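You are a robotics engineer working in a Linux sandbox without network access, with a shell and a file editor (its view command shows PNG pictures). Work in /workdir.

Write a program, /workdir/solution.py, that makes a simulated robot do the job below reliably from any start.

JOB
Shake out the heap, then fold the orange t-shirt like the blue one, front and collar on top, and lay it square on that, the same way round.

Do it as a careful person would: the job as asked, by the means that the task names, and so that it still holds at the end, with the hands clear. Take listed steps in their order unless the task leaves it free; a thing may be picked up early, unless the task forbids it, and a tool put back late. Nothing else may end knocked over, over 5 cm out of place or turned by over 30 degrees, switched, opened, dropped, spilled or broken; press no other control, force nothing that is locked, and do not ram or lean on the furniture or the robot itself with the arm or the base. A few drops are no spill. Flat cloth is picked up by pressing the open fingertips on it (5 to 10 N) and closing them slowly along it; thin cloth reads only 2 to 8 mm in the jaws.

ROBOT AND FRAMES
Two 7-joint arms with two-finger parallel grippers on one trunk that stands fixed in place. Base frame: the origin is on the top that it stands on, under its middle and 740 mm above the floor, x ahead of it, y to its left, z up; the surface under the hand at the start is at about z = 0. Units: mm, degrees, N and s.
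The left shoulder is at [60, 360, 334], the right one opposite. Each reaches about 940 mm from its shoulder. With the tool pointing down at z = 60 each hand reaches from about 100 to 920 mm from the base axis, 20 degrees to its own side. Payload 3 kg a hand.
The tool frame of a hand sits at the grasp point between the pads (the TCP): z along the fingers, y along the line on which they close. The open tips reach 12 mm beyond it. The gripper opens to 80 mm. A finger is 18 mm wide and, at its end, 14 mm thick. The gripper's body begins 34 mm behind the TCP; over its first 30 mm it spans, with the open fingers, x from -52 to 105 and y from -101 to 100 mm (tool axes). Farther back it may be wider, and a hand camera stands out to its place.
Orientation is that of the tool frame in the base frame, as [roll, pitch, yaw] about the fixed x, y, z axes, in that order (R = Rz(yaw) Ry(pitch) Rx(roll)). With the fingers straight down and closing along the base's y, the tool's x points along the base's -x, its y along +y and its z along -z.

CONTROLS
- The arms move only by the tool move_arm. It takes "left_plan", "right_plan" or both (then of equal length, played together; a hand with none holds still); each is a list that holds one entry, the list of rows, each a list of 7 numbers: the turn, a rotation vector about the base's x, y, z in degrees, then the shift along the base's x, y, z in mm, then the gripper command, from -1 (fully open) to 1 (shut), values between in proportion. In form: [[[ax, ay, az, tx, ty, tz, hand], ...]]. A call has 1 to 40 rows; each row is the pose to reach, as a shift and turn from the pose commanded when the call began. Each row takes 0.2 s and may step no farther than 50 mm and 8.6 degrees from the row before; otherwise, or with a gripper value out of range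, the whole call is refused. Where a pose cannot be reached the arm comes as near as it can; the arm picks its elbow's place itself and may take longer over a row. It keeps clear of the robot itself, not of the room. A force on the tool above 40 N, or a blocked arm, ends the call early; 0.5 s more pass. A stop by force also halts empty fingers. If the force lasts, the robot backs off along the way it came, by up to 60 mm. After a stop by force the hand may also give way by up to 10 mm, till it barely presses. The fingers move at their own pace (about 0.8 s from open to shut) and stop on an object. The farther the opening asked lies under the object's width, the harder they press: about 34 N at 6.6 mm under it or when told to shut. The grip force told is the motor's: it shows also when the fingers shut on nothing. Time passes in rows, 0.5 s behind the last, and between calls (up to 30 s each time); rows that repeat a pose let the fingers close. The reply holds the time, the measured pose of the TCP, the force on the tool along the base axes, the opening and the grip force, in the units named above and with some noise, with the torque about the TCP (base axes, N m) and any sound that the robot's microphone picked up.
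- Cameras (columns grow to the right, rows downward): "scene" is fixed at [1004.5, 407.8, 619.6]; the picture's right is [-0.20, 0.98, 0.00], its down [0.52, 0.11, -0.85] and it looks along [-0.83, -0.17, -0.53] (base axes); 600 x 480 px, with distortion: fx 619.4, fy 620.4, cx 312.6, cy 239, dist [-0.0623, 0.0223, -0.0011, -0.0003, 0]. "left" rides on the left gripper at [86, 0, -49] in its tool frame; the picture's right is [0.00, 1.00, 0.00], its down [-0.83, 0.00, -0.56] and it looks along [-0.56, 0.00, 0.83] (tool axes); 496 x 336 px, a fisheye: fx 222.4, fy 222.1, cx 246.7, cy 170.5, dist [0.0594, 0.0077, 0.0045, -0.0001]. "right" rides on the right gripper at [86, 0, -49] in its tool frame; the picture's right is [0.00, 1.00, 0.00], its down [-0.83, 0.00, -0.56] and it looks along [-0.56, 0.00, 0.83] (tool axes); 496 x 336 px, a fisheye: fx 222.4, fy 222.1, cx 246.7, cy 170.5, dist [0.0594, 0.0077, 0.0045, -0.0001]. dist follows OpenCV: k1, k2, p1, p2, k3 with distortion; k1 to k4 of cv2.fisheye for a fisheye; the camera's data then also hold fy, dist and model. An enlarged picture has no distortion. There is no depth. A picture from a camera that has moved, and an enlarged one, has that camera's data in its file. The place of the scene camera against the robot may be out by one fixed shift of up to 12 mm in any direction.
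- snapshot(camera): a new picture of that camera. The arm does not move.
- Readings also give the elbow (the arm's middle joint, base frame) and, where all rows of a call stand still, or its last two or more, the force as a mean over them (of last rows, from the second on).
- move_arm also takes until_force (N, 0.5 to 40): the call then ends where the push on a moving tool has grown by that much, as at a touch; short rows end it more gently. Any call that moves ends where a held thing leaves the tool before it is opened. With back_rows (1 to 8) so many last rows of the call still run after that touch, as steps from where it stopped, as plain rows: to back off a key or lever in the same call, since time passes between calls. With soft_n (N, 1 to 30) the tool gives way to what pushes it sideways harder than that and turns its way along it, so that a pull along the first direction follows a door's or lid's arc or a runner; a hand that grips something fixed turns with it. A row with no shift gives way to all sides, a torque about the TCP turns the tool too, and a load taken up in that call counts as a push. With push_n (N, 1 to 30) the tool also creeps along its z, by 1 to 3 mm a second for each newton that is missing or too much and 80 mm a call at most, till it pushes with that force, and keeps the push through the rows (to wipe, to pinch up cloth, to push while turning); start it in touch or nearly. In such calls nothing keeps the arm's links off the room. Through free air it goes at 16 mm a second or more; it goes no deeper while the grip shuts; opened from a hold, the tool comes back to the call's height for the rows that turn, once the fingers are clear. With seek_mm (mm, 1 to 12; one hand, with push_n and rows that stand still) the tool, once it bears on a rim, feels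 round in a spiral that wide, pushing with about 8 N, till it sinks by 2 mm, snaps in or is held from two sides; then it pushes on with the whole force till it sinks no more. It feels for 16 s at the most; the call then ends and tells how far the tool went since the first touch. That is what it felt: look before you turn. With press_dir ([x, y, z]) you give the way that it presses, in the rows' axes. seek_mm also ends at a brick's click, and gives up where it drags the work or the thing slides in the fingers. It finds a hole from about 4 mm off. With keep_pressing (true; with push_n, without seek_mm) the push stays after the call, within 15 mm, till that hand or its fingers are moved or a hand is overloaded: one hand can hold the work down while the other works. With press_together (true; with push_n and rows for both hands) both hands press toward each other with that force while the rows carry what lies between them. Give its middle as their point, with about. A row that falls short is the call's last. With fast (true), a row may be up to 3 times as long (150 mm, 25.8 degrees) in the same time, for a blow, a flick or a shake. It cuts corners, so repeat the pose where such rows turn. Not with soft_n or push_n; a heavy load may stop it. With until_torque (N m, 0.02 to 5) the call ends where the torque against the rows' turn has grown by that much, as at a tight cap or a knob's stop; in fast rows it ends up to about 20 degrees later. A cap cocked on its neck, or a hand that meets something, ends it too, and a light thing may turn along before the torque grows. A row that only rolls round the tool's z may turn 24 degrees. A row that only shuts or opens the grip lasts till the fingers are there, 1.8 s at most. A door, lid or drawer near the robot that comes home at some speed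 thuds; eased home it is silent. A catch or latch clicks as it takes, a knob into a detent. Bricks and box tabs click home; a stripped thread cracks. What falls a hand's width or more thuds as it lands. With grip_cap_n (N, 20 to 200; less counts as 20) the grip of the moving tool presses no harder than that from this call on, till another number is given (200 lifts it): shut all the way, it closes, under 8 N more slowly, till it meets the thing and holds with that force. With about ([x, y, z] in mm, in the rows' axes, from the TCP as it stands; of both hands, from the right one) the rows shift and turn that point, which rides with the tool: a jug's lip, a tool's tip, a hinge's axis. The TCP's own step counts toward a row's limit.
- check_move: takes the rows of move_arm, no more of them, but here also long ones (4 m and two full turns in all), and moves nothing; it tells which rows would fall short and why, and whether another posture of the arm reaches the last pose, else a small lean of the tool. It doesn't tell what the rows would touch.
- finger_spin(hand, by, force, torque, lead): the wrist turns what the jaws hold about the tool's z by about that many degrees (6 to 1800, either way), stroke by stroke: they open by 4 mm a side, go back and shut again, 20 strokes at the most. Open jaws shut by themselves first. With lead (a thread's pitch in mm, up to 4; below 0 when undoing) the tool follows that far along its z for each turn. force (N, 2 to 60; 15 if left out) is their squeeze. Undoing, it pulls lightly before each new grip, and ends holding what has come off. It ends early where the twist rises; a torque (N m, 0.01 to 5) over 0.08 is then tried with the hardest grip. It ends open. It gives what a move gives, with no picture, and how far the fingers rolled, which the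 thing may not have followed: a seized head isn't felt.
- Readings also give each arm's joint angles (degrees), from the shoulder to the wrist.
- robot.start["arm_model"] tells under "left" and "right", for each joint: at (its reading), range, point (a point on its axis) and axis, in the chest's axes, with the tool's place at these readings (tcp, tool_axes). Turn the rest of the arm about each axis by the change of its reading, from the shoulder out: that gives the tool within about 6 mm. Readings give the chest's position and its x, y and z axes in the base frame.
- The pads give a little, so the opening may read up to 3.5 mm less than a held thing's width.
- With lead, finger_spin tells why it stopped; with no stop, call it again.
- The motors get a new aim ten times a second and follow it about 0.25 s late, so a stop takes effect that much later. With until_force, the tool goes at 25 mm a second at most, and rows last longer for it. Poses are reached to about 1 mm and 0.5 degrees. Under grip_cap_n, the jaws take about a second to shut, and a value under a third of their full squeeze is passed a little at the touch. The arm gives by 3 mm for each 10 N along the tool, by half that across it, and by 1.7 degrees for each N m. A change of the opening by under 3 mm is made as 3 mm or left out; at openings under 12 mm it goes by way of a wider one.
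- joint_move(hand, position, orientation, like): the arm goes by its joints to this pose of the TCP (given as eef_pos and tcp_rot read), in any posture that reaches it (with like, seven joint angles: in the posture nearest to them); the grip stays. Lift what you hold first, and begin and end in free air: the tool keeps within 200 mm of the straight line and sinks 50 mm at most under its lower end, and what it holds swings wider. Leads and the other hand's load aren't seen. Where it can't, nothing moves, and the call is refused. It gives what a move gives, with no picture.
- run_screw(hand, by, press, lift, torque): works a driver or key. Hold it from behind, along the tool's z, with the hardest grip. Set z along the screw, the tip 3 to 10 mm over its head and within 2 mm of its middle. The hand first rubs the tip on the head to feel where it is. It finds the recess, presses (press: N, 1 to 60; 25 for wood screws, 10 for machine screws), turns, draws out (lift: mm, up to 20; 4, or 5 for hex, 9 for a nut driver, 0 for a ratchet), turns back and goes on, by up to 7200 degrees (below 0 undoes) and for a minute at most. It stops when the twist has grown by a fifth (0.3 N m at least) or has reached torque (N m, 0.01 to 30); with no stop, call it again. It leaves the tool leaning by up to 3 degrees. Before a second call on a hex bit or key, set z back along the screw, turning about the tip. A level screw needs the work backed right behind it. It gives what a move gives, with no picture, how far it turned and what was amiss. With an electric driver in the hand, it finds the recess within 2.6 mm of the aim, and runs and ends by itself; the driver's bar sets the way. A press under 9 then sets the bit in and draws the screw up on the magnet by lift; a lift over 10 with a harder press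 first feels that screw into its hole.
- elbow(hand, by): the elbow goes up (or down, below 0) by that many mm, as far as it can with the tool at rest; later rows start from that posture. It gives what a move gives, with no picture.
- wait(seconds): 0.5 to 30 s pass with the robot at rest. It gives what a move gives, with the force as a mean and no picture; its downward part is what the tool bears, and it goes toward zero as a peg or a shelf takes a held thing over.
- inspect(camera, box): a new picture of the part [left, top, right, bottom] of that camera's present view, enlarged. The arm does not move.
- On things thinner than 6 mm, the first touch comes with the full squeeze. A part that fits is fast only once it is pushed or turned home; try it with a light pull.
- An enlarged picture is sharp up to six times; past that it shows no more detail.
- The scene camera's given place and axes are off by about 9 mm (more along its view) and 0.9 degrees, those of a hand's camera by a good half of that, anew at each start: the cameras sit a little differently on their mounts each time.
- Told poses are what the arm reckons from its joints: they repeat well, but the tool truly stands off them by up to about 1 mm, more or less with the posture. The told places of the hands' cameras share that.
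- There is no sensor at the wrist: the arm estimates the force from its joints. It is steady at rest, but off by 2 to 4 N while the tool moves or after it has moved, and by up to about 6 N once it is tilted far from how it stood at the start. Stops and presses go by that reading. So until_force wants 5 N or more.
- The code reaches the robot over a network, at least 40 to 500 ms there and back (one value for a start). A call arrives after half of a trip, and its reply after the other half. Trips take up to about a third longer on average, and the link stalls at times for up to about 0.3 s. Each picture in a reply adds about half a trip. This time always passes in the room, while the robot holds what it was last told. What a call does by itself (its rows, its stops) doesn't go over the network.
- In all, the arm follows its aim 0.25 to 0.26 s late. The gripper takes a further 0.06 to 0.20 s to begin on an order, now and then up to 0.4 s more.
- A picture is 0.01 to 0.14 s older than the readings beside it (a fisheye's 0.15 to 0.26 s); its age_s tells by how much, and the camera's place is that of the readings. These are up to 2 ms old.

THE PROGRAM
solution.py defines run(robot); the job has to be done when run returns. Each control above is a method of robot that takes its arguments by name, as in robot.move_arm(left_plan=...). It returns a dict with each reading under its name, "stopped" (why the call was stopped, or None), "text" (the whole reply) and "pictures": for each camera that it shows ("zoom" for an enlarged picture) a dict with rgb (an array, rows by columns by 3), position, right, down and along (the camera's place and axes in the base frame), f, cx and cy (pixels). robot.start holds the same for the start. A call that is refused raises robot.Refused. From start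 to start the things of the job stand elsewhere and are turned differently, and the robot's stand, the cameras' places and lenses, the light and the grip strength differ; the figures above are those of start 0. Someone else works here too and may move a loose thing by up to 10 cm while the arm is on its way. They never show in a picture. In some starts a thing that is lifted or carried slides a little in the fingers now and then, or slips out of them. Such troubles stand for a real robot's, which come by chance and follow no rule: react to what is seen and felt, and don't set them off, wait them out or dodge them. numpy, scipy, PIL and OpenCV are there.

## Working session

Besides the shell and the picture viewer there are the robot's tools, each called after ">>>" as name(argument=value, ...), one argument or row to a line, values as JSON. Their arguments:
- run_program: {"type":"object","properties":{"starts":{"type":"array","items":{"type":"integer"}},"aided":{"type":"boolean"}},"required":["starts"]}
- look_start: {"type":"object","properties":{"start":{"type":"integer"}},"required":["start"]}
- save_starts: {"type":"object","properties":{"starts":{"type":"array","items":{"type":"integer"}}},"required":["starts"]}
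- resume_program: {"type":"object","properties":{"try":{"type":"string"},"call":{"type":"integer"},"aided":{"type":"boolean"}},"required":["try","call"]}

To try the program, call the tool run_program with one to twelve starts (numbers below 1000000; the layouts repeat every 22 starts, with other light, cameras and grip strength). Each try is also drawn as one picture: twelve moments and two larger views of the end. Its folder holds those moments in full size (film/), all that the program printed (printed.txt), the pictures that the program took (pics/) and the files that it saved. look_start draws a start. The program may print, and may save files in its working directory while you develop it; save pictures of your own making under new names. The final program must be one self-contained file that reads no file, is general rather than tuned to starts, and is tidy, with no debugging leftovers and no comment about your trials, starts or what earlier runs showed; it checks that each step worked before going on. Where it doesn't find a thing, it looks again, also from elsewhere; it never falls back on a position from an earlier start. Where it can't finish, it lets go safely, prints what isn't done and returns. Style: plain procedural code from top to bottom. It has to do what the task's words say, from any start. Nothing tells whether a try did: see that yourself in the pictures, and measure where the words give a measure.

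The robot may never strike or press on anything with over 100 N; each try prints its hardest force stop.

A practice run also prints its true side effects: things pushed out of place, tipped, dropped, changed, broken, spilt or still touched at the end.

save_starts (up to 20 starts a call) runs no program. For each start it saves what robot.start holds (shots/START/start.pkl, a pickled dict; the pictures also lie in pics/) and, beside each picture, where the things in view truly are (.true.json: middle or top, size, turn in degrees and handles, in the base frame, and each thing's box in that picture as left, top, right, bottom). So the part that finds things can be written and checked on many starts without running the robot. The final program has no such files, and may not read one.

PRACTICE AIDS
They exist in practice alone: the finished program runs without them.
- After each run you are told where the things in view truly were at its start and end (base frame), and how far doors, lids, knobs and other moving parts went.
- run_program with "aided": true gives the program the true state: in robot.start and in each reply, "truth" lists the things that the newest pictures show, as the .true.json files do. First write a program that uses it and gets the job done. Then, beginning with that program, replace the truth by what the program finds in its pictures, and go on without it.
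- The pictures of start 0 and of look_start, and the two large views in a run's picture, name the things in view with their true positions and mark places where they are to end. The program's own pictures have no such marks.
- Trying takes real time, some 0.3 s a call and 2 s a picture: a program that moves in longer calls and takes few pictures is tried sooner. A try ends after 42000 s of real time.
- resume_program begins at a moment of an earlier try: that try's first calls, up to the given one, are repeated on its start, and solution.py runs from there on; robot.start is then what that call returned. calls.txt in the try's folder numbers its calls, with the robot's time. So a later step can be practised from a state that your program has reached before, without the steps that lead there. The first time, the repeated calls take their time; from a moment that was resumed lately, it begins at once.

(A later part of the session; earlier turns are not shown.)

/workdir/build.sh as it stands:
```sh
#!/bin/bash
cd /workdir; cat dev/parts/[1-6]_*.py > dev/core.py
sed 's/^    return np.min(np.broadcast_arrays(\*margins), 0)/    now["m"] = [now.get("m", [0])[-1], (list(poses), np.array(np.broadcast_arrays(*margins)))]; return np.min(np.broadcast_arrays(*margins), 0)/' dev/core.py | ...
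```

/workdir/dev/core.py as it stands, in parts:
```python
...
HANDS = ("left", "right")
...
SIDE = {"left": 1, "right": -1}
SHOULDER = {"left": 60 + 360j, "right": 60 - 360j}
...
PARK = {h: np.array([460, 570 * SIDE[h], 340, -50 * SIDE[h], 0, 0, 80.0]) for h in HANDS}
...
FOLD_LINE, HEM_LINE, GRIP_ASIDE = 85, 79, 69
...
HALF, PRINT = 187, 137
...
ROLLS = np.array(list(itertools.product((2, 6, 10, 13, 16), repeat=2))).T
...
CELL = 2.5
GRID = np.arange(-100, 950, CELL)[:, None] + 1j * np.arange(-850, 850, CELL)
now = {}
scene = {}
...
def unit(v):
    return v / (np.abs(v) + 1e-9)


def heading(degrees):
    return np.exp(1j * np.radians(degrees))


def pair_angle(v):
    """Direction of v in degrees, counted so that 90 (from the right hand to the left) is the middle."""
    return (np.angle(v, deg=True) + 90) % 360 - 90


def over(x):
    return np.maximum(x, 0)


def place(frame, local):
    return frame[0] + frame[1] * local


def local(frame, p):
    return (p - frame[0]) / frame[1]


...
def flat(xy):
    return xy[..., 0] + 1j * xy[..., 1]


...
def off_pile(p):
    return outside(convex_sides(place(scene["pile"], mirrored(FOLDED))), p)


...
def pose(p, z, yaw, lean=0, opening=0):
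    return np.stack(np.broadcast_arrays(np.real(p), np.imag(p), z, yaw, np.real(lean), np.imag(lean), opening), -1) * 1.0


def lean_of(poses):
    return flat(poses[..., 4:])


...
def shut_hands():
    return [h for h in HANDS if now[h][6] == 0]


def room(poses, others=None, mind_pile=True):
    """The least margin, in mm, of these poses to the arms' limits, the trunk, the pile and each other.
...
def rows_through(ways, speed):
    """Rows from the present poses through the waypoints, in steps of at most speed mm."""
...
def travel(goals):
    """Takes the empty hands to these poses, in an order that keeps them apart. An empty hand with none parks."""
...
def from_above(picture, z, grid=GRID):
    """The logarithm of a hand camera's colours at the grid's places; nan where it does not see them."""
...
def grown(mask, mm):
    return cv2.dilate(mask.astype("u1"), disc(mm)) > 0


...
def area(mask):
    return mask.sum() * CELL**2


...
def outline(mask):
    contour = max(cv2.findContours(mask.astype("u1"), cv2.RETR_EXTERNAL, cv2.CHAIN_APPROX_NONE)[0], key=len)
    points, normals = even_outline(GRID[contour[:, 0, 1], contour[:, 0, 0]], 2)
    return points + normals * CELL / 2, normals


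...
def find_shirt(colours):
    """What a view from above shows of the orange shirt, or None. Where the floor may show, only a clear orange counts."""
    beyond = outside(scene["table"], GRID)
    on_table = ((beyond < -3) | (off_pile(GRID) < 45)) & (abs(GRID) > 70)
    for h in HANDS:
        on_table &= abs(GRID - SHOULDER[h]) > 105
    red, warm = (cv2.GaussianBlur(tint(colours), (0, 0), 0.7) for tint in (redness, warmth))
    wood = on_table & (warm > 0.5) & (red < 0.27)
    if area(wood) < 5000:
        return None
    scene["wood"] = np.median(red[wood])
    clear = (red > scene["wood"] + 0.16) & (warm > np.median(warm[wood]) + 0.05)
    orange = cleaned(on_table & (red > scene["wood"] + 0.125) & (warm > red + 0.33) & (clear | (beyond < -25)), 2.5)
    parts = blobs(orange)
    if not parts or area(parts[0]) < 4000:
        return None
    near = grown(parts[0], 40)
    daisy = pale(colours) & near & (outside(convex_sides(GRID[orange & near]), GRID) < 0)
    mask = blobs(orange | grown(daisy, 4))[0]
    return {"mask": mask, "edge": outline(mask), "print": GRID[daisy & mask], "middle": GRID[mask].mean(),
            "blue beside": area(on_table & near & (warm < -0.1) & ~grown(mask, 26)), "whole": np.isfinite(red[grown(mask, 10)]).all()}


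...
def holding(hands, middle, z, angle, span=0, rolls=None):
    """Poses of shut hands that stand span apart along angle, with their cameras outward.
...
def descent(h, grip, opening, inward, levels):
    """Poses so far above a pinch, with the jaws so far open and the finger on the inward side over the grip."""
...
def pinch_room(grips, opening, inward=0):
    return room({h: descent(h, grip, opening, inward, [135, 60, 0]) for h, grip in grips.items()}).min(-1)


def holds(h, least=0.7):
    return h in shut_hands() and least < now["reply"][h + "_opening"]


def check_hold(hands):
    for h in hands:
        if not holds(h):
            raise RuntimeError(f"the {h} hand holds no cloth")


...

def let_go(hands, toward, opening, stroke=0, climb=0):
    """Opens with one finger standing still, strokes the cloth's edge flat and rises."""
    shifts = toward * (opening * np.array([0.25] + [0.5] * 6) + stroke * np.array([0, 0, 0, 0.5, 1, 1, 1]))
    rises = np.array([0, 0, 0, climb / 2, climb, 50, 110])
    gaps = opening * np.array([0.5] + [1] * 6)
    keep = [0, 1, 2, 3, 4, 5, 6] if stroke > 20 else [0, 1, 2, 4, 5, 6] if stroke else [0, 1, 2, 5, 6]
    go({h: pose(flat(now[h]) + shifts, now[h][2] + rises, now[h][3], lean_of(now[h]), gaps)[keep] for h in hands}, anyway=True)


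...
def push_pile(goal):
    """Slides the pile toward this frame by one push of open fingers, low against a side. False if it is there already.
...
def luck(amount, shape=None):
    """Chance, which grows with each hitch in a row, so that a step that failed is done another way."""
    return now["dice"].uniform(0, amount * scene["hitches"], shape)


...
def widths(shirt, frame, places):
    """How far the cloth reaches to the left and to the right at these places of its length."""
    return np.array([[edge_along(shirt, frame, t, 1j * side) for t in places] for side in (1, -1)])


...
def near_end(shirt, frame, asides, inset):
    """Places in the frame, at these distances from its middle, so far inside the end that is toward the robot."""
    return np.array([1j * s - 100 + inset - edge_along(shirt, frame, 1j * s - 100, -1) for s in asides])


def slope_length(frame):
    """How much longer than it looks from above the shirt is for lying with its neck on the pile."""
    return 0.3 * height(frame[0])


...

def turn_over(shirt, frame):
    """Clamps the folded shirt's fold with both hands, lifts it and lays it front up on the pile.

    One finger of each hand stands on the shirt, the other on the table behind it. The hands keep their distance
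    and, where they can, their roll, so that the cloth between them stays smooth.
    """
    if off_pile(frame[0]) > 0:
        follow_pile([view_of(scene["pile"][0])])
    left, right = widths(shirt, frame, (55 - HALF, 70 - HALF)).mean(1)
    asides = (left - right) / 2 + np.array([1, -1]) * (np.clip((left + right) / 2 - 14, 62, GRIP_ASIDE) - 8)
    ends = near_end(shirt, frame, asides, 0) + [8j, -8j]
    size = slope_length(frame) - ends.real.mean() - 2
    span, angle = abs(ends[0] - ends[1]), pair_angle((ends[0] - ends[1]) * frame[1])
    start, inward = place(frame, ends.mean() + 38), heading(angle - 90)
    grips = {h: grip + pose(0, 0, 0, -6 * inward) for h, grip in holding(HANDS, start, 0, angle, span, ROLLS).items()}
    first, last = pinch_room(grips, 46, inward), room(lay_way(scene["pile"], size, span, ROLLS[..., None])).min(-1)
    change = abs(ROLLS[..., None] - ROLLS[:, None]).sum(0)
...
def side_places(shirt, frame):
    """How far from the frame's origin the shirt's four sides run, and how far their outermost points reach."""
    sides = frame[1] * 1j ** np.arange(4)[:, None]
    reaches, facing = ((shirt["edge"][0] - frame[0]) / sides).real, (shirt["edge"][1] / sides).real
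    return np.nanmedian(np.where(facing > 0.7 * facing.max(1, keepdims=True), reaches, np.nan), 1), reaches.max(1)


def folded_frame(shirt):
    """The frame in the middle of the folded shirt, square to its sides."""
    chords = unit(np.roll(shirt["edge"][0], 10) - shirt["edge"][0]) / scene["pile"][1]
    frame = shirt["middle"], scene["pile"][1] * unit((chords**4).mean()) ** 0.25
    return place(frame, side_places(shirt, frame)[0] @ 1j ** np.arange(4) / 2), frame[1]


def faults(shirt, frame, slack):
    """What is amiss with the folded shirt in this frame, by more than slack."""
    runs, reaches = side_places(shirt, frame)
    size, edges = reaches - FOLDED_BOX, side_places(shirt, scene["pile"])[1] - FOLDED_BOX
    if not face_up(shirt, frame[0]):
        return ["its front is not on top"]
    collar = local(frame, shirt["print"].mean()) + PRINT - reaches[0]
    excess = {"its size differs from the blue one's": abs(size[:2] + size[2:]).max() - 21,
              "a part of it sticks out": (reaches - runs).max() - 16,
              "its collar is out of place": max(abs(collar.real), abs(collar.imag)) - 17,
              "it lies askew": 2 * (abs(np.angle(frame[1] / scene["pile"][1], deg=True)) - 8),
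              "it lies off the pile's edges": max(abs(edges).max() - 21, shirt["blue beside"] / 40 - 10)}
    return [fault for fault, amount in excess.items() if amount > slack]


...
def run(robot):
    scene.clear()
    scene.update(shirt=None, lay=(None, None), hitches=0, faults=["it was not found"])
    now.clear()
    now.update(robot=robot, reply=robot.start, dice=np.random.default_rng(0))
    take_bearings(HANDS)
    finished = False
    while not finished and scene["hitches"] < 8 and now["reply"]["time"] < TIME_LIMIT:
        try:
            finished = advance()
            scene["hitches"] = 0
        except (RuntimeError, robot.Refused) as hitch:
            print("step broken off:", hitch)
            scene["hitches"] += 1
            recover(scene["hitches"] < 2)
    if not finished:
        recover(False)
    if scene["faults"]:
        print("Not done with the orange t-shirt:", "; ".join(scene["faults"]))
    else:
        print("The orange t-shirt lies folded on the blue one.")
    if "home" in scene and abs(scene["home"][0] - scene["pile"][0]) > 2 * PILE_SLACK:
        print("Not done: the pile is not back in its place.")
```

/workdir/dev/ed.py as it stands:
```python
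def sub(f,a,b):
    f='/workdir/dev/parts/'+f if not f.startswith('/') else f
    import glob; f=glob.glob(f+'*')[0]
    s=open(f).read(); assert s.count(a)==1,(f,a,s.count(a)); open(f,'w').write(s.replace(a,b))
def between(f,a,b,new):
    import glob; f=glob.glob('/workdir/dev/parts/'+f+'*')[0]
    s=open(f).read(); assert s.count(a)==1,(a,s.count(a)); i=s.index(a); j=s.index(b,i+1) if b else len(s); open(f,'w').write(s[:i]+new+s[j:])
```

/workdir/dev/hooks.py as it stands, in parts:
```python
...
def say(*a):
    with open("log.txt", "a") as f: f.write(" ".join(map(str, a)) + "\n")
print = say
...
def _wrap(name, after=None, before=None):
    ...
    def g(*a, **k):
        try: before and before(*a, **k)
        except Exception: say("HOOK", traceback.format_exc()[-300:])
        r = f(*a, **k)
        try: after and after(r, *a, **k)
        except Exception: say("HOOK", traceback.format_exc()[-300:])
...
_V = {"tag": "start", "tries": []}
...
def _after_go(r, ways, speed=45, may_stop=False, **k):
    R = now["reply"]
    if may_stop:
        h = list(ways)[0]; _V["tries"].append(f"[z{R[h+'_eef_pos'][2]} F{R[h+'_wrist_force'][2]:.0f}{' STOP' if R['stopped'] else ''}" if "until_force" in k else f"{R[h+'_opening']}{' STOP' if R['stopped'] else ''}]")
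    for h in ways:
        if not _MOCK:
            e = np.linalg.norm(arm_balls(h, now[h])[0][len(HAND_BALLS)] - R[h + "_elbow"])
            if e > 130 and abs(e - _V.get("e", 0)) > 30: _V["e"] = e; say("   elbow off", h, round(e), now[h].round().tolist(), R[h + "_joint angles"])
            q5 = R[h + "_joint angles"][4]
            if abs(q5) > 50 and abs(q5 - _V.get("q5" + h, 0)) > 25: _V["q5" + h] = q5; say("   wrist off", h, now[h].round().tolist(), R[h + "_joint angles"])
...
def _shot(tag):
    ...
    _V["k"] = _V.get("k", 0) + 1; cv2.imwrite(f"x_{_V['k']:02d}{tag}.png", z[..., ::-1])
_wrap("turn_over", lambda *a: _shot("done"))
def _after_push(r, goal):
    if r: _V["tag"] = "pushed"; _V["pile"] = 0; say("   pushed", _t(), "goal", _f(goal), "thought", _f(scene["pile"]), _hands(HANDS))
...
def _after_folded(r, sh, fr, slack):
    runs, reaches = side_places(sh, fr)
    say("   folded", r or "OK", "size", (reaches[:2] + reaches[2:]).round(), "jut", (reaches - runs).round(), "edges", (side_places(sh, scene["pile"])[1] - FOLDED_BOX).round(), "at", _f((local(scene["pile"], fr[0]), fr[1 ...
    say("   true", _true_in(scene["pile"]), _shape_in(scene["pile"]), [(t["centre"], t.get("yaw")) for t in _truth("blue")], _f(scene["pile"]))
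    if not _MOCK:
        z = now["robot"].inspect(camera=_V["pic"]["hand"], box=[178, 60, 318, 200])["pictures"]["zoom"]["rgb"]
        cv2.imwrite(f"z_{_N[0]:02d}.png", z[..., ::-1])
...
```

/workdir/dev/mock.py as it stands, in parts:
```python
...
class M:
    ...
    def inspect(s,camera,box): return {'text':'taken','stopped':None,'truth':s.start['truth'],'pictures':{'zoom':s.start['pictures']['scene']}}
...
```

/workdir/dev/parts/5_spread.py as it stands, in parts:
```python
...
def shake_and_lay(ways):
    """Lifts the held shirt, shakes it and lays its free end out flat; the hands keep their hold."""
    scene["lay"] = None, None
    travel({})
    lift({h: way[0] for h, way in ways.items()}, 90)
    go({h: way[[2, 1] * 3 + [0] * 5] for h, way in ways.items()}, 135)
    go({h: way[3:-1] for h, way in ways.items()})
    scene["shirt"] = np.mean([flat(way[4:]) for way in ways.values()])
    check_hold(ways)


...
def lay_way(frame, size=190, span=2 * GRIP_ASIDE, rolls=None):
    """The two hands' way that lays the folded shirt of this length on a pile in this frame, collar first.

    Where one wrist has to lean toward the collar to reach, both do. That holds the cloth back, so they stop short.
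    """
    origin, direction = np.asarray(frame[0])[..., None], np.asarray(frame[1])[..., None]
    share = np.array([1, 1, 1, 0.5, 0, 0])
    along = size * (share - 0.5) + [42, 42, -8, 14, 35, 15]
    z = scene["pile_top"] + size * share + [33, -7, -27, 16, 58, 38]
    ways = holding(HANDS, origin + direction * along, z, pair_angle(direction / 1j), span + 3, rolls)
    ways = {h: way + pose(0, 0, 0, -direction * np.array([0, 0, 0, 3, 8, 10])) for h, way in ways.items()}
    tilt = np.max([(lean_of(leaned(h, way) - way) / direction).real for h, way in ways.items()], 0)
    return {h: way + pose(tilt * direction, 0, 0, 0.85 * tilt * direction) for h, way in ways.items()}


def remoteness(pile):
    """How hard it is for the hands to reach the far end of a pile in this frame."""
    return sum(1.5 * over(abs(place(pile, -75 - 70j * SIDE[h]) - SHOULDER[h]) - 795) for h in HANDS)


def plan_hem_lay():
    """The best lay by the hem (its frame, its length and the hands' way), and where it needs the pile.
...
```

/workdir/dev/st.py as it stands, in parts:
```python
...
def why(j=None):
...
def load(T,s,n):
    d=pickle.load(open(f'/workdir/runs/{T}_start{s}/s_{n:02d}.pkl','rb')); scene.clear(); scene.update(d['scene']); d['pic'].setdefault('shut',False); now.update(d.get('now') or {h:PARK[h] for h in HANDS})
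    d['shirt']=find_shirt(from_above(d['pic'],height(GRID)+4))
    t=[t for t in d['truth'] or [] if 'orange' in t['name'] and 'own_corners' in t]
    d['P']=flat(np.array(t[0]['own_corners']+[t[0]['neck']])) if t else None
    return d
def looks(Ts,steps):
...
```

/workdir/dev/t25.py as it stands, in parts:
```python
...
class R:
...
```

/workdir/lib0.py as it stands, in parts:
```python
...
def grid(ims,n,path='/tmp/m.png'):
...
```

View /tmp/m.png

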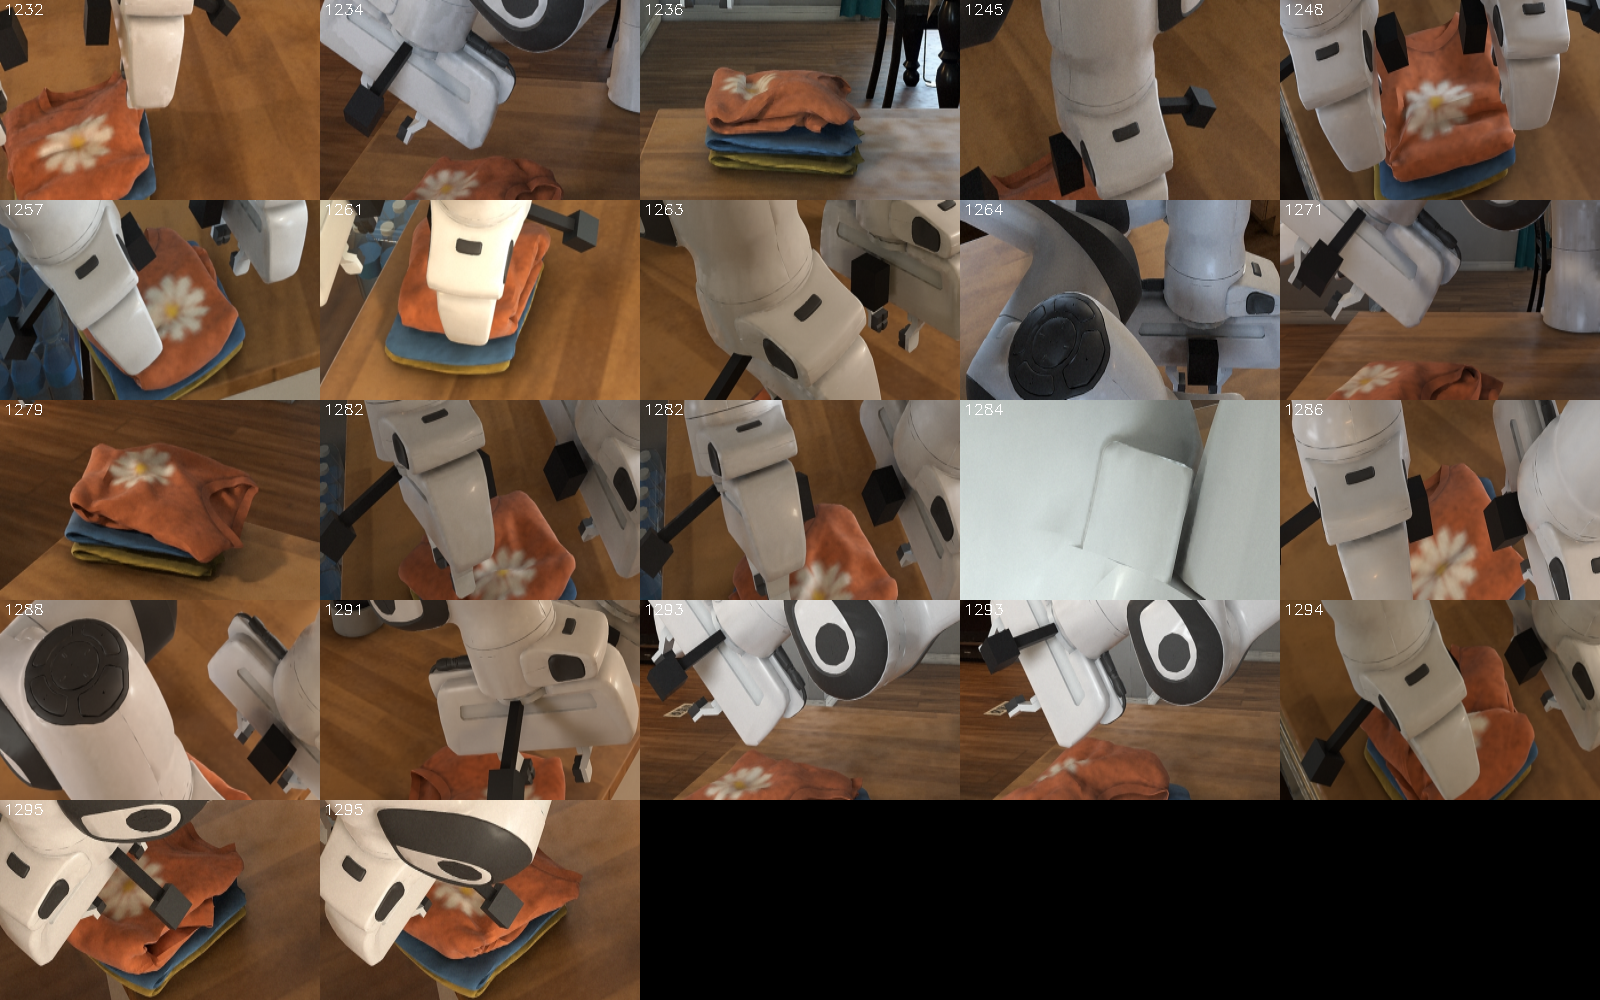

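```bash
cd /workdir && cat > /tmp/e.py <<'E'
exec(open('/workdir/dev/ed.py').read())
sub('5_','[42, 42, -8, 14, 35, 15]','[42, 42, -8, 14, 35, 18]')
sub('5_','[33, -7, -27, 16, 58, 38]','[33, -7, -27, 16, 64, 50]')
between('4_','def check_hold(hands):','def let_go(','''def check_hold(hands, least=0.7):
    for h in hands:
        if not holds(h, least):
            raise RuntimeError(f"the {h} hand holds no cloth")


def pinch(grips, opening, inward=0, least=1.9, force=12):
    """Presses the open fingertips on the cloth and shuts them slowly; the one on the inward side stands still.

    Jaws that close to under least mm try again a little deeper and farther in.
    """
    above = {h: descent(h, grip, opening, inward, [135, 42]) for h, grip in grips.items()}
    middle = np.mean([flat(p) for p in [*grips.values(), *(now[h] for h in shut_hands())]])
    aside = {h: unit(flat(grip) - middle) * over(150 - abs(flat(grip) - middle)) for h, grip in grips.items()}
    if pinch_room(grips, opening, inward) < -8:
        raise RuntimeError("no room for the pinch")
    travel({h: way[0] + pose(aside[h], 0, 0) for h, way in above.items()})
    go(above)
    gaps = np.r_[np.linspace(opening, 12, 5), 0, 0]
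    for h, grip in grips.items():
        on_pile = above[h][1, 2] > 80
        levels, deeper = [25, 20, 15, 10, 6, 4, 2] + [0, -2, -4] * int(on_pile), 0
        for enough in (least, 0.9 * least, 0.7 * least):
            way = descent(h, grip, opening, inward, levels)
            go({h: way}, may_stop=True, anyway=True, until_force=9 if on_pile else force)
            level = levels[-1] - 2 + over(now["reply"][h + "_eef_pos"][2] - way[-1, 2] - 0.2) - deeper
            go({h: descent(h, grip, gaps, inward, level + (gaps == 0))}, may_stop=True, anyway=True)
            if holds(h, enough) or level > 16:
                break
            deeper += -1 if now["reply"]["stopped"] else 0.6
            go({h: pose(flat(now[h]), now[h][2] + np.array([4, 4, 4]), grip[3], lean_of(now[h]), opening)}, anyway=True)
            grip = grip + pose(5 * inward * (off_pile(flat(grip)) > 25), 0, 0)
    check_hold(grips, 0.6 * least)


''')
between('6_','    left, right = widths(shirt, frame, (55 - HALF','    scene["lay"] = None, None\n    up =','''    left, right = widths(shirt, frame, end + np.array([20, 30, 40])).mean(1)
    asides = (left - right) / 2 + np.array([1, -1]) * (np.clip((left + right) / 2 - 18, 62, GRIP_ASIDE) - 8)
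    ends = near_end(shirt, frame, asides, 0) + [8j, -8j]
    size = slope_length(frame) - ends.real.mean() - 2
    span, angle = abs(ends[0] - ends[1]), pair_angle((ends[0] - ends[1]) * frame[1])
    start, inward = place(frame, ends.mean() + 38), heading(angle - 90)
    grips = {h: grip + pose(0, 0, 0, -3 * inward) for h, grip in holding(HANDS, start, 0, angle, span, ROLLS).items()}
    first, last = pinch_room(grips, 46, inward), room(lay_way(scene["pile"], size, span, ROLLS[..., None])).min(-1)
    cramp = sum(over(roll - (abs(flat(grips[h]) - SHOULDER[h]) - 300) / 14) for h, roll in zip(HANDS, ROLLS))
    change = (ROLLS[:, None] - ROLLS[..., None]) ** 2
    cost = (over(10 - first) ** 2 + 2 * ROLLS.max(0) + 6 * cramp)[:, None] + over(10 - last) ** 2 + 2 * change.sum(0)
    first, last = np.unravel_index((cost + luck(10, cost.shape)).argmin(), cost.shape)
    pinch({h: grip[first] for h, grip in grips.items()}, 46, inward, 4.6, 25)
''')
sub('6_','def turn_over(shirt, frame):','def turn_over(shirt, frame, end):')
sub('6_','        turn_over(shirt, frame)','        turn_over(shirt, frame, end)')
E
python /tmp/e.py && ./build.sh && cat > dev/t28.py <<'E'
# turn_over decisions on saved half-folded shirts
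exec(open('/workdir/dev/st.py').read())
now['dice']=np.random.default_rng(0)
follow_pile=view_of=check_hold=let_go=lambda *a,**k: None
snap=lambda h: []
def pinch(g,o,i,*a):
    OUT.append(f"clamp {pinch_room(g,o,i):.0f} span {abs(flat(g['left']-g['right'])):.0f} "+' '.join(f"{abs((lean_of(g[h])/i).imag):.0f}@{abs(flat(g[h])-SHOULDER[h]):.0f}" for h in g))
    for h in g: now[h]=descent(h,g[h],0,i,1)[0]
def go(ways,speed=45,anyway=False):
    rows = rows_through(rows_through(ways, speed), speed * 1.08); room(rows,now)
    now.update({h:r[-1] for h,r in rows.items()})
    OUT.append(' '.join(str(np.round(lean_of(now[h])/scene['pile'][1])) for h in HANDS)+f" {local(scene['pile'],flat(now['left'])).real:.0f}" if anyway else why())
for T,s,n,step,rest in looks(sys.argv[1].split(','),('half',)):
    d=load(T,s,n); frame=scene['lay'][1]; shirt=d['shirt']; OUT=[]; scene['hitches']=0
    turn_over(shirt,frame,np.median(near_end(shirt, frame, (-35, 0, 35), 0).real))
    print(s,round(np.angle(scene['pile'][1],deg=True)),*OUT,sep=' | ')
E
python dev/t28.py 068,069
```

```text
1488 dev/core.py
1257 | -118 | clamp 43 span 124 13@407 13@422 | arms@18 17 | arms@1 16 | (-10-16j) (-10+16j) -71
1261 | -131 | clamp 39 span 133 10@393 13@461 | arms@13 14 | arms@1 12 | (-10-10j) (-10+13j) -69
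1263 | -138 | clamp 34 span 125 6@389 13@508 | arms@10 16 | arms@1 15 | (-10-6j) (-10+13j) -70
1264 | -119 | clamp 39 span 135 13@602 10@396 | arms@21 9 | arms@1 8 | (8-13j) (8+10j) -44
1268 | -123 | clamp 39 span 124 10@438 16@501 | arms@14 11 | arms@1 10 | (-5-13j) (-5+16j) -67
1271 | 136 | clamp 29 span 138 6@423 10@574 | arms@17 25 | arms@8 12 | (19-6j) (19+10j) -29
1279 | -118 | clamp 43 span 124 13@404 13@404 | arms@18 17 | arms@1 16 | (-10-16j) (-10+16j) -74
1281 | -142 | clamp 39 span 132 10@438 10@441 | arms@14 15 | arms@1 14 | (-10-10j) (-10+10j) -71
1282 | -121 | clamp 43 span 130 13@442 13@587 | arms@10 9 | arms@1 8 | (9-13j) (9+13j) -49
1282 | -120 | clamp -14 span 136 13@439 2@601 | arms@14 13 | arms@1 12 | (11-16j) (11+10j) -48
1284 | -129 | clamp 34 span 138 6@371 13@586 | arms@10 15 | arms@8 13 | (7-6j) (7+13j) -53
1286 | -119 | clamp 34 span 138 16@576 6@363 | arms@22 8 | arms@1 7 | (6-16j) (6+6j) -56
1288 | -126 | clamp 34 span 129 6@359 16@513 | arms@14 14 | arms@1 12 | (-3-6j) (-3+16j) -69
1291 | -119 | clamp 28 span 138 6@332 16@540 | arms@14 10 | arms@1 9 | (5-6j) (5+16j) -57
1291 | -119 | clamp 30 span 135 6@352 16@543 | arms@14 8 | arms@1 7 | (5-6j) (5+16j) -59
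1293 | 135 | clamp 32 span 138 6@422 10@547 | arms@18 22 | arms@8 12 | (27-6j) (27+10j) -32
1293 | 130 | clamp 38 span 138 10@635 10@397 | arms@10 25 | arms@10 8 | (32-10j) (32+10j) -24
1294 | -134 | clamp 39 span 131 10@465 13@529 | arms@14 14 | arms@1 12 | (-2-10j) (-2+13j) -64
1295 | -116 | clamp 43 span 129 13@444 16@545 | arms@14 10 | arms@1 9 | (2-13j) (4+15j) -61
1295 | -115 | clamp 43 span 124 13@454 16@539 | arms@14 14 | arms@8 11 | (5-16j) (9+14j) -57
```

```bash
cd /workdir && cat > /tmp/e.py <<'E'
exec(open('/workdir/dev/ed.py').read())
sub('6_','''    start, inward = place(frame, ends.mean() + 38), heading(angle - 90)
''','''    inset = max([24] + [mm for mm in range(26, 39, 2) if off_pile(place(frame, ends + mm + 14)).min() > 19])
    start, inward = place(frame, ends.mean() + inset), heading(angle - 90)
''')
E
python /tmp/e.py && ./build.sh && python dev/t28.py 069 | cut -c1-60 && cat > /tmp/a.py <<'E'
exec(open('/workdir/dev/st.py').read())
sys.path.insert(0,'/workdir'); from lib0 import grid
IM=[]
for T,s,n,step,rest in looks(['067','068','069'],('folded',)):
    d=load(T,s,n); z=scene['pile_top']+18; col=from_above(d['pic'],z)
    sh=find_shirt(col); fr=folded_frame(sh); runs,reach=side_places(sh,fr)
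    q=local(fr,GRID); dz=sh['print'].mean()
    m=~grown(~sh['mask'],18)&(abs(GRID-dz)>50)&(abs(q-local(fr,dz)-137)>72)
    g=cv2.GaussianBlur(np.nan_to_num(col[...,0],nan=4),(0,0),1); G=np.hypot(*np.gradient(g))*100
    v=np.percentile(G[m],[50,90,97]); 
    gg=place(fr,(120-np.arange(240))[:,None]+1j*(110-np.arange(220))); im=np.clip(np.exp(np.nan_to_num(from_above(d['pic'],z,gg))),0,255); im=np.clip(im*170/np.median(im[60:180,40:180,0]),0,255).astype('u1')
    IM.append((v[1],cv2.putText(im,f"{s} {v.round(1)}",(3,14),0,.5,(255,255,255),1)))
grid([i for _,i in sorted(IM,key=lambda x:x[0])],8)
E
python /tmp/a.py
```

```text
1489 dev/core.py
1279 | -118 | clamp 43 span 124 13@404 13@404 | arms@18 17 |
1281 | -142 | clamp 39 span 132 10@438 10@441 | arms@14 15 |
1282 | -121 | clamp 43 span 130 13@442 13@587 | arms@10 9 | 
1282 | -120 | clamp 39 span 136 10@436 16@595 | arms@14 14 |
1284 | -129 | clamp 34 span 138 6@371 13@586 | arms@10 15 | 
1286 | -119 | clamp 34 span 138 16@576 6@363 | arms@22 8 | a
1288 | -126 | clamp 34 span 129 6@359 16@513 | arms@14 14 | 
1291 | -119 | clamp 28 span 138 6@332 16@540 | arms@14 10 | 
1291 | -119 | clamp 30 span 135 6@352 16@543 | arms@14 8 | a
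1293 | 135 | clamp 32 span 138 6@422 10@547 | arms@18 22 | a
1293 | 130 | clamp 38 span 138 10@635 10@397 | arms@10 25 | 
1294 | -134 | clamp 39 span 131 10@465 13@529 | arms@14 14 |
1295 | -116 | clamp 43 span 129 13@443 16@543 | arms@14 10 |
1295 | -115 | clamp 43 span 124 13@454 16@539 | arms@14 14 |
```

View /tmp/m.png

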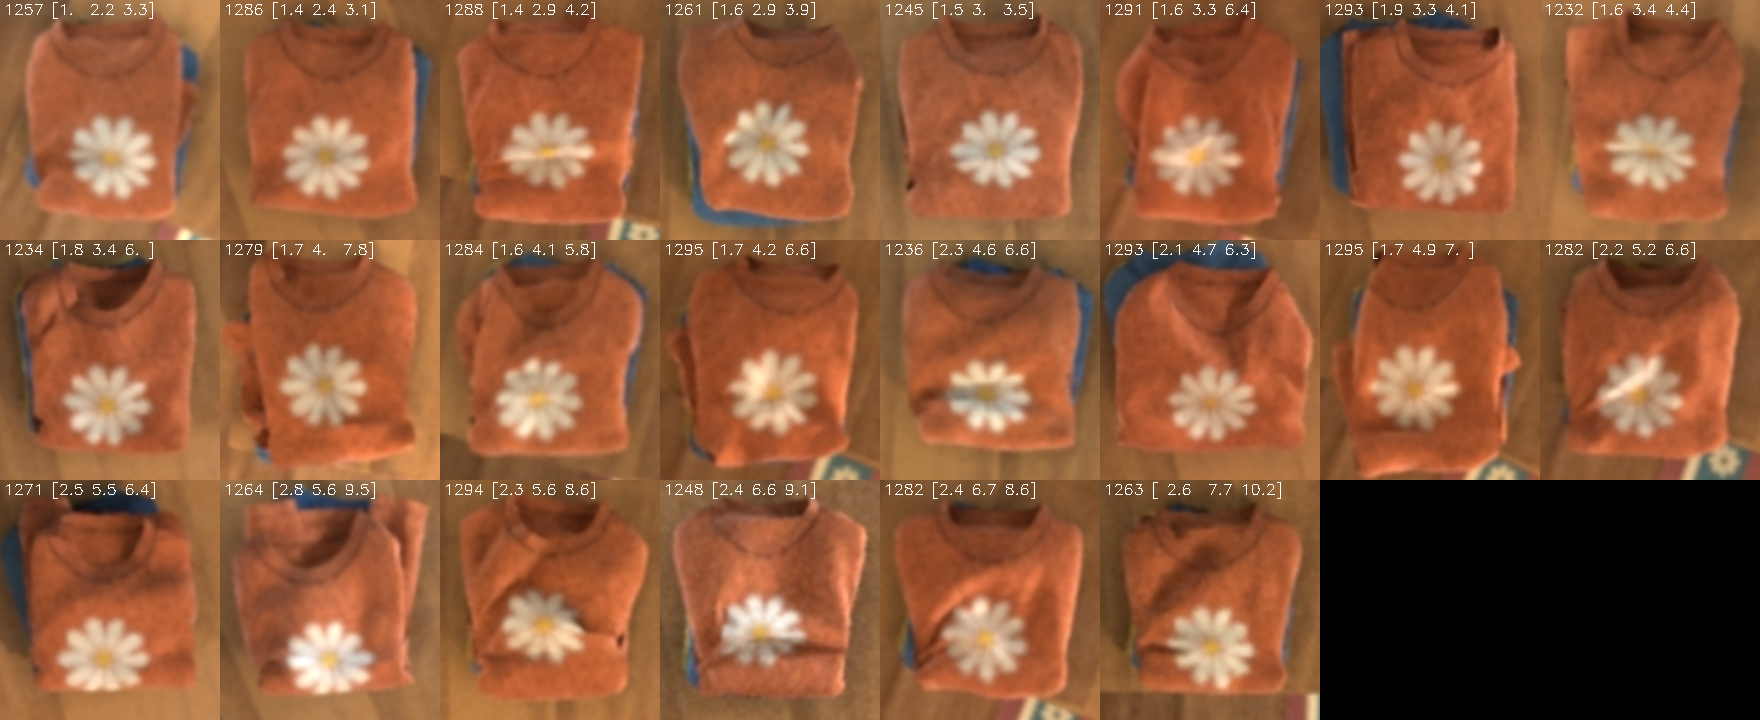

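```bash
cd /workdir && cat > /tmp/e.py <<'E'
exec(open('/workdir/dev/ed.py').read())
sub('3_','''    return {"mask": mask, "edge": outline(mask), "print": GRID[daisy & mask], "middle": GRID[mask].mean(),
            "blue beside": area(on_table & near & (warm < -0.1) & ~grown(mask, 26)), "whole": np.isfinite(red[grown(mask, 10)]).all()}''',
'''    return {"mask": mask, "edge": outline(mask), "print": GRID[daisy & mask], "middle": GRID[mask].mean(),
            "shading": colours[..., 0], "whole": np.isfinite(red[grown(mask, 10)]).all(),
            "blue beside": area(on_table & near & (warm < -0.1) & (off_pile(GRID) < 10) & ~grown(mask, 26))}''')
sub('6_','def faults(shirt, frame, slack):','''def wrinkles(shirt, frame):
    """How steeply light and shade change on the plain part of the folded shirt's front, in percent per mm."""
    daisy = shirt["print"].mean()
    plain = ~grown(~shirt["mask"], 18) & (abs(GRID - daisy) > 50) & (abs(GRID - daisy - PRINT * frame[1]) > 72)
    slope = np.hypot(*np.gradient(cv2.GaussianBlur(shirt["shading"], (0, 0), 1), CELL))
    return 100 * np.nanpercentile(np.r_[slope[plain], 0], 90)


def faults(shirt, frame, slack):''')
sub('6_','''              "its collar is out of place"''','''              "it is not smooth": 6 * (wrinkles(shirt, frame) - 2.25 - 0.3 * scene["refolds"]),
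              "its collar is out of place"''')
sub('6_','''        scene["lay"] = None, None
        return False
    scene["lay"] = "folded", (''','''        scene.update(lay=(None, None), refolds=scene["refolds"] + 1)
        return False
    scene["lay"] = "folded", (''')
sub('6_','hitches=0, faults=','hitches=0, refolds=0, faults=')
sub('/workdir/dev/st.py',"scene.clear(); scene.update(d['scene'])","scene.clear(); scene.update(refolds=0); scene.update(d['scene'])")
sub('/workdir/dev/hooks.py','''"size", (reaches[:2]''','''"wr", len(sh["print"]) and round(wrinkles(sh, fr), 2), "size", (reaches[:2]''')
sub('/workdir/dev/hooks.py','''    for h in ways:
        if not _MOCK:''','''    if R["stopped"] and "force" not in R["stopped"] and "touch" not in R["stopped"] and "push" not in R["stopped"]: say("   STOPPED", R["stopped"][:120])
    for h in ways:
        if not _MOCK:''')
sub('/workdir/dev/hooks.py','_wrap("turn_over", lambda *a: _shot("done"))\n','')
sub('/workdir/dev/hooks.py','''    if not _MOCK:
        z = now["robot"].inspect(camera=_V["pic"]["hand"]''','''    if not _MOCK and not slack:
        _shot("done")
        z = now["robot"].inspect(camera=_V["pic"]["hand"]''')
E
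python /tmp/e.py && ./build.sh && python dev/t26.py 067,068,069 | sed 's/tilt.*edges -\?[0-9]/ /' | cut -c1-70 && time python dev/t25.py 069 1277,1282,1286,1291,1293 2>&1 | cut -c1-140 | awk '{printf "%s; ", $0}'
```

```text
1499 dev/core.py
1232 10   9 8 -6 []
1234 15  4 -9 12 7 []
1236 10  4 22 6 -7 ['askew', 'edges']
1245 10   5 7 3 []
1248 15   9 -4 6 ['smooth']
1257 12   -6 8 -7 []
1261 10  6 -1 -5 7 []
1263 11  2 6 5 -5 ['smooth']
1264 10  2 16 24 -3 ['place', 'edges']
1271 12   -5 29 15 ['place', 'askew', 'edges']
1279 18  8 9 -7 9 ['out', 'edges']
1282 11   14 3 -3 ['smooth']
1282 27   6 10 -3 []
1284 10  1 15 22 -3 ['edges']
1286 14   15 7 -3 []
1288 17  0 15 5 -8 []
1291 28   12 9 -9 []
1293 12  4 -12 30 22 ['askew', 'edges']
1293 28  4 8 39 22 ['askew', 'edges']
1294 20   -1 12 11 []
1295 10  1 11 22 -3 ["one's", 'out', 'edges']
1295 21  2 7 -3 8 ['out']
1277 1 start take_tip -> False; 1277 2 line lay_in_line lay_by_tips lay_by_tips lay_by_tips lay_by_tips -> None; 1277 5 tips push_pile -> False; 1277 6 pushed push_pile -> False; 1277 9 pushed take_tip -> False; 1277 10 line lay_in_line lay_by_tips lay_by_tips lay_by_tips lay_by_tips -> None; 1277 13 tips take_tip -> False; 1277 14 line lay_in_line lay_by_tips lay_by_tips lay_by_tips lay_by_tips -> None; 1277 17 tips push_pile -> False; 1277 18 pushed push_pile -> False; 1277 19 pushed push_pile -> False; 1277 20 pushed push_pile -> no room to push the pile; 1277 21 pushed push_pile -> False; 1277 22 pushed push_pile -> no room to push the pile; 1277 23 pushed push_pile -> no room to push the pile; 1277 24 pushed push_pile -> False; 1277 25 pushed push_pile -> no room to push the pile; 1282 1 start push_pile -> False; 1282 2 pushed push_pile -> False; 1282 3 line lay_in_line lay_by_tips lay_by_tips lay_by_tips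 lay_by_tips -> None; 1282 6 tips push_pile -> False; 1282 7 hem fold_side -> False; 1282 8 sleeve fold_side -> False; 1282 9 sleeve fold_hem -> False; 1282 10 half turn_over -> False; folding it anew: it is not smooth; 1282 11 folded keep_folded take_tip -> False; 1282 13 line lay_in_line -> None; 1282 14 line lay_in_line lay_by_tips lay_by_tips lay_by_tips lay_by_tips -> None; 1282 17 tips push_pile -> False; 1282 18 hem take_sleeve -> None; 1282 19 line lay_in_line lay_by_tips lay_by_tips lay_by_tips lay_by_tips -> None; 1282 22 tips push_pile -> False; 1282 23 hem fold_side -> False; 1282 24 sleeve fold_side -> False; 1282 25 sleeve fold_hem -> False; 1282 26 half turn_over -> False; 1282 27 folded keep_folded push_pile -> False; 1282 28 pushed keep_folded push_pile -> False; 1286 1 start push_pile -> False; 1286 2 pushed push_pile take_tip -> False; 1286 3 line lay_in_line lay_by_tips lay_by_tips lay_by_tips lay_by_tips -> None; 1286 6 tips push_pile lay_by_hem -> False; 1286 7 hem fold_side -> False; 1286 9 sleeve fold_side -> False; 1286 10 sleeve fold_corner -> False; 1286 11 corner fold_hem -> False; 1286 12 half turn_over -> False; 1286 14 folded keep_folded push_pile -> False; 1286 15 pushed keep_folded push_pile -> True; 1291 1 start push_pile -> False; 1291 2 pushed push_pile -> False; 1291 3 pushed push_pile -> False; 1291 4 line lay_in_line lay_by_tips lay_by_tips lay_by_tips lay_by_tips -> None; 1291 7 tips push_pile -> False; 1291 8 hem fold_side -> False; 1291 9 sleeve fold_side -> False; 1291 10 sleeve fold_side -> False; 1291 11 sleeve fold_hem -> False; 1291 13 half turn_over -> False; 1291 15 line lay_in_line -> None; 1291 16 line lay_in_line lay_by_tips lay_by_tips lay_by_tips lay_by_tips -> None; 1291 18 tips push_pile -> False; 1291 19 hem take_sleeve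 -> None; 1291 20 line lay_in_line lay_by_tips lay_by_tips lay_by_tips lay_by_tips -> None; 1291 23 tips push_pile -> False; 1291 24 hem fold_side -> False; 1291 25 sleeve fold_side -> False; 1291 26 sleeve fold_hem -> False; 1291 27 half turn_over -> False; 1291 28 folded keep_folded push_pile -> False; 1293 1 start take_tip -> False; 1293 2 line lay_in_line lay_by_tips lay_by_tips lay_by_tips lay_by_tips -> None; 1293 5 tips push_pile -> False; 1293 6 pushed push_pile -> False; 1293 7 pushed push_pile lay_by_hem -> False; 1293 8 hem fold_side -> False; 1293 9 sleeve fold_side -> False; 1293 10 sleeve fold_hem -> False; 1293 11 half turn_over -> False; folding it anew: it lies askew; it lies off the pile's edges; 1293 12 folded keep_folded take_tip -> False; 1293 13 line lay_in_line -> None; 1293 14 line lay_in_line lay_by_tips lay_by_tips lay_by_tips lay_by_tips -> None; 1293 19 line lay_in_line lay_by_tips lay_by_tips lay_by_tips lay_by_tips -> None; 1293 22 tips push_pile lay_by_hem -> False; 1293 23 hem fold_side -> False; 1293 24 sleeve fold_side -> False; 1293 25 sleeve fold_corner -> False; 1293 26 corner fold_hem -> False; 1293 27 half turn_over -> False; folding it anew: it lies askew; it lies off the pile's edges; 1293 28 folded keep_folded take_tip -> False; 
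real	1m27.741s
user	1m21.835s
sys	0m6.197s
```

```bash
cd /workdir && cat > dev/t29.py <<'E'
# noisy pushes there and back
exec(open('/workdir/dev/st.py').read())
SC=pickle.load(open('/workdir/dev/scenes_all.pkl','rb'))
follow_pile=view_of=go=travel=lambda *a,**k: None
now['dice']=np.random.default_rng(0); now['reply']={'stopped':None}; R=np.random.default_rng(1)
def go(ways,*a,**k):
    for h,w in ways.items(): now[h]=np.array(w,ndmin=2)[-1]
for L in map(int,sys.argv[2:]):
  for rep in range(int(sys.argv[1])):
    now.update({h:PARK[h].copy() for h in HANDS})
    scene.clear(); scene.update(SC[L],lay=(None,None),hitches=0); P0=scene['pile']; out=[]
    for back in (0,1):
        if back: scene['lay']='folded',None
        for n in range(10):
            P=scene['pile']
            try:
                g=P0 if back else plan_hem_lay()[1]
                if not push_pile(g): break
            except RuntimeError as e: out.append('STUCK'); break
            Q=scene['pile']; d=abs(Q[0]-P[0]); k=np.sqrt(d/120)
            scene['pile']=Q[0]+k*6*complex(*R.normal(size=2)),P[1]*(Q[1]/P[1])**R.uniform(.6,1)*heading(3*k*R.normal())
        out.append(f"{n} {np.round(scene['pile'][0])} {np.angle(scene['pile'][1],deg=True):.0f}")
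    print(L,*out,sep=' | ')
E
(python dev/t29.py 6 1 3 > /tmp/o1 &  python dev/t29.py 3 2 17 10 7 12 8 > /tmp/o2; wait); cat /tmp/o1 /tmp/o2
```

```text
1 | 4 (490-274j) 154 | 4 (178-568j) 135
1 | 4 (492-277j) 143 | 4 (185-559j) 143
1 | 4 (490-286j) 133 | 4 (187-559j) 139
1 | 4 (500-278j) 147 | 5 (185-559j) 147
1 | 4 (495-280j) 136 | 3 (174-570j) 138
1 | 4 (490-274j) 145 | 3 (189-565j) 148
3 | 2 (485-13j) -131 | 2 (405+18j) -128
3 | 2 (473-3j) -136 | 2 (397+11j) -129
3 | 2 (474-6j) -134 | 2 (397+7j) -119
3 | 2 (480-1j) -133 | 2 (408+8j) -120
3 | 2 (475+0j) -129 | 2 (393+12j) -122
3 | 2 (469+16j) -130 | 2 (406+9j) -119
2 | 2 (551-181j) 151 | 2 (312-498j) 139
2 | 2 (550-190j) 148 | 2 (307-487j) 133
2 | 2 (518-199j) 146 | 2 (299-484j) 141
17 | 1 (485-376j) 146 | 1 (364-536j) 136
17 | 1 (488-383j) 146 | 1 (365-533j) 133
17 | 2 (517-287j) 158 | 2 (356-541j) 135
10 | 1 (526+147j) -122 | 1 (583+299j) -105
10 | 2 (584+107j) -133 | 3 (587+297j) -109
10 | 3 (598+137j) -127 | 3 (576+290j) -104
7 | 2 (526+80j) -144 | 1 (424+10j) -139
7 | 2 (528+75j) -141 | 1 (430-11j) -133
7 | 2 (528+85j) -139 | 1 (437+3j) -136
12 | 1 (506+139j) -144 | 1 (419+55j) -128
12 | 1 (506+133j) -141 | 1 (420+56j) -130
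12 | 1 (515+133j) -148 | 1 (406+58j) -138
8 | 1 (525+180j) -135 | 0 (525+180j) -135
8 | 1 (526+188j) -136 | 1 (548+175j) -138
8 | 1 (521+188j) -130 | 1 (540+168j) -130
```

```bash
cd /workdir && cat > /tmp/e.py <<'E'
exec(open('/workdir/dev/ed.py').read())
sub('5_','sum(1.5 * over(abs(place(pile, -75 - 70j * SIDE[h]) - SHOULDER[h]) - 795) for','sum(over(abs(place(pile, -75 - 70j * SIDE[h]) - SHOULDER[h]) - 790) ** 2 / 20 for')
E
python /tmp/e.py && ./build.sh && (python dev/t29.py 4 17 1 > /tmp/o1 &  python dev/t29.py 2 2 10 8 4 > /tmp/o2; wait); cat /tmp/o1 /tmp/o2; python dev/t7.py 2>&1 | cut -c1-170
```

```text
1499 dev/core.py
17 | 4 (583-146j) 145 | STUCK | 4 (334-512j) 141
17 | 2 (567-203j) 152 | 2 (352-528j) 144
17 | 3 (566-185j) 154 | 2 (349-527j) 149
17 | 3 (538-208j) 149 | STUCK | 2 (342-509j) 145
1 | 4 (490-236j) 134 | 3 (189-557j) 137
1 | 4 (489-276j) 155 | 4 (187-561j) 138
1 | 4 (495-280j) 153 | 4 (184-564j) 141
1 | 4 (499-289j) 159 | 4 (178-565j) 137
2 | 2 (551-181j) 151 | 2 (312-498j) 139
2 | 2 (550-190j) 148 | 2 (307-487j) 133
10 | 1 (525+169j) -123 | 2 (583+306j) -110
10 | 1 (527+155j) -125 | 1 (582+299j) -101
8 | 1 (525+186j) -134 | 1 (546+169j) -131
8 | 1 (523+188j) -136 | 1 (544+168j) -130
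4 | 0 (626+109j) -140 | 0 (626+109j) -140
4 | 0 (626+109j) -140 | 0 (626+109j) -140
0 (534-1j) -134  -> (534-1j) -134  home 0j 0 neck (540+0j) 0 370 cost 110 ON hem 22.0 22.0 22.0 waist 49 flip [-21.   4.  23.] l-180/12r0/0:27 r180/12l0/0:27 0.5s 0.2s
1 (186-559j) 148 r-122/47/0 r-132/47/10 r-120/47/8 l-210/22/0 -> (492-277j) 150 r60/22/0 r48/22/0 r48/22/0 r-42/22/0 home (-0+0j) -10 neck (481-266j) -45 355 cost 351 ON 
2 (313-495j) 133 r-137/22/6 r60/14/2 -> (549-179j) 140 l50/22/0 r53/22/0 home (-5+4j) 10 neck (507+177j) 30 355 cost 75  hem 17.0 22.0 18.0 waist 34 flip [-3. 21. 38.] l3
3 (393+16j) -119 r61/14/2 r-38/14/0 -> (480-0j) -130 r-40/22/0 l61/22/0 home (6-3j) 0 neck (480+0j) 0 370 cost 476 ON hem 4.0 11.0 17.0 waist 49 flip [-24.   1.  20.] l0/
4 (626+109j) -140  -> (626+109j) -140  home 0j 0 neck (601+89j) 15 400 cost 78 ON hem 22.0 27.0 27.0 waist 49 flip [-2. 22. 39.] l-165/12r15/0:27 l-165/12r15/0:27 0.5s 0.
5 (513-10j) -142  -> (513-10j) -142  home 0j 0 neck (510+0j) 0 400 cost 125 ON hem 17.0 22.0 22.0 waist 49 flip [-4. 19. 37.] l0/20r0/0:25 r0/20l0/0:25 0.4s 0.1s
6 (512-5j) -124 l-124/22/0 -> (527+15j) -129 l51/22/0 home (-0+0j) 0 neck (525+15j) 0 355 cost 117 ON hem 18.0 20.0 22.0 waist 49 flip [-28.  -2.  18.] l-180/12r0/0:21 r1
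7 (431+0j) -137 r43/14/0 l-140/22/0 -> (527+83j) -140 l40/22/0 home (1-1j) 0 neck (527+81j) 15 370 cost 114 ON hem 22.0 22.0 22.0 waist 49 flip [ 3. 29. 48.] l15/20r15/0:
8 (543+169j) -129 l-39/22/0 -> (523+188j) -135 r135/22/0 home (-0+0j) 0 neck (507+177j) 30 355 cost 125 ON hem 22.0 17.0 23.0 waist 34 flip [ 1. 26. 40.] l30/20r30/0:24 l
9 (420+41j) -153 l-153/22/2 -> (534+99j) -153 l27/22/0 home -0j 0 neck (497+96j) 15 370 cost 246 ON hem 7.0 10.0 14.0 waist 35 flip [-6. 19. 38.] l15/20r15/0:18 r15/20l-1
10 (581+296j) -96 l84/22/0 -> (527+155j) -126 l-126/22/0 home (-1-5j) -1 neck (561-215j) -30 400 cost 64  hem 27.0 27.0 27.0 waist 40 flip [-13.  12.  31.] r150/0l-30/0:1
11 (602+98j) -129  -> (602+98j) -129  home 0j 0 neck (586+89j) 15 400 cost 75 ON hem 22.0 23.0 27.0 waist 49 flip [-21.   4.  23.] l-165/12r15/0:27 l-165/12r15/0:27 0.5s 
12 (415+56j) -127 l-127/22/0 -> (510+140j) -150 l30/22/0 home (2+2j) 0 neck (498+136j) 23 355 cost 148 ON hem 9.0 12.0 13.0 waist 33 flip [-6. 19. 37.] l22/20r22/0:19 l-1
14 (488-22j) -135 l-135/22/0 -> (550+35j) -140 l40/22/0 home 0j 0 neck (555+30j) 0 385 cost 101 ON hem 18.0 22.0 22.0 waist 49 flip [-4. 19. 38.] l-180/12r0/0:27 r180/12l
15 (463+74j) -138 l-138/22/0 -> (544+158j) -130 l50/22/0 home 0j 0 neck (513+151j) 23 355 cost 188 ON hem 8.0 8.0 12.0 waist 35 flip [-6. 18. 37.] l22/20r22/0:25 l-158/12
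17 (365-537j) 136 r-134/22/0 r-120/34/0 -> (561-209j) 160 r70/22/0 r56/22/0 home (3-2j) 10 neck (537+147j) 30 355 cost 51  hem 20.0 18.0 17.0 waist 49 flip [-16.   7.  23
19 (525-6j) -131  -> (525-6j) -131  home 0j 0 neck (525+0j) 0 355 cost 117 ON hem 22.0 22.0 22.0 waist 49 flip [-27.  -1.  19.] l-180/12r0/0:21 r180/12l0/0:21 0.5s 0.2s
```

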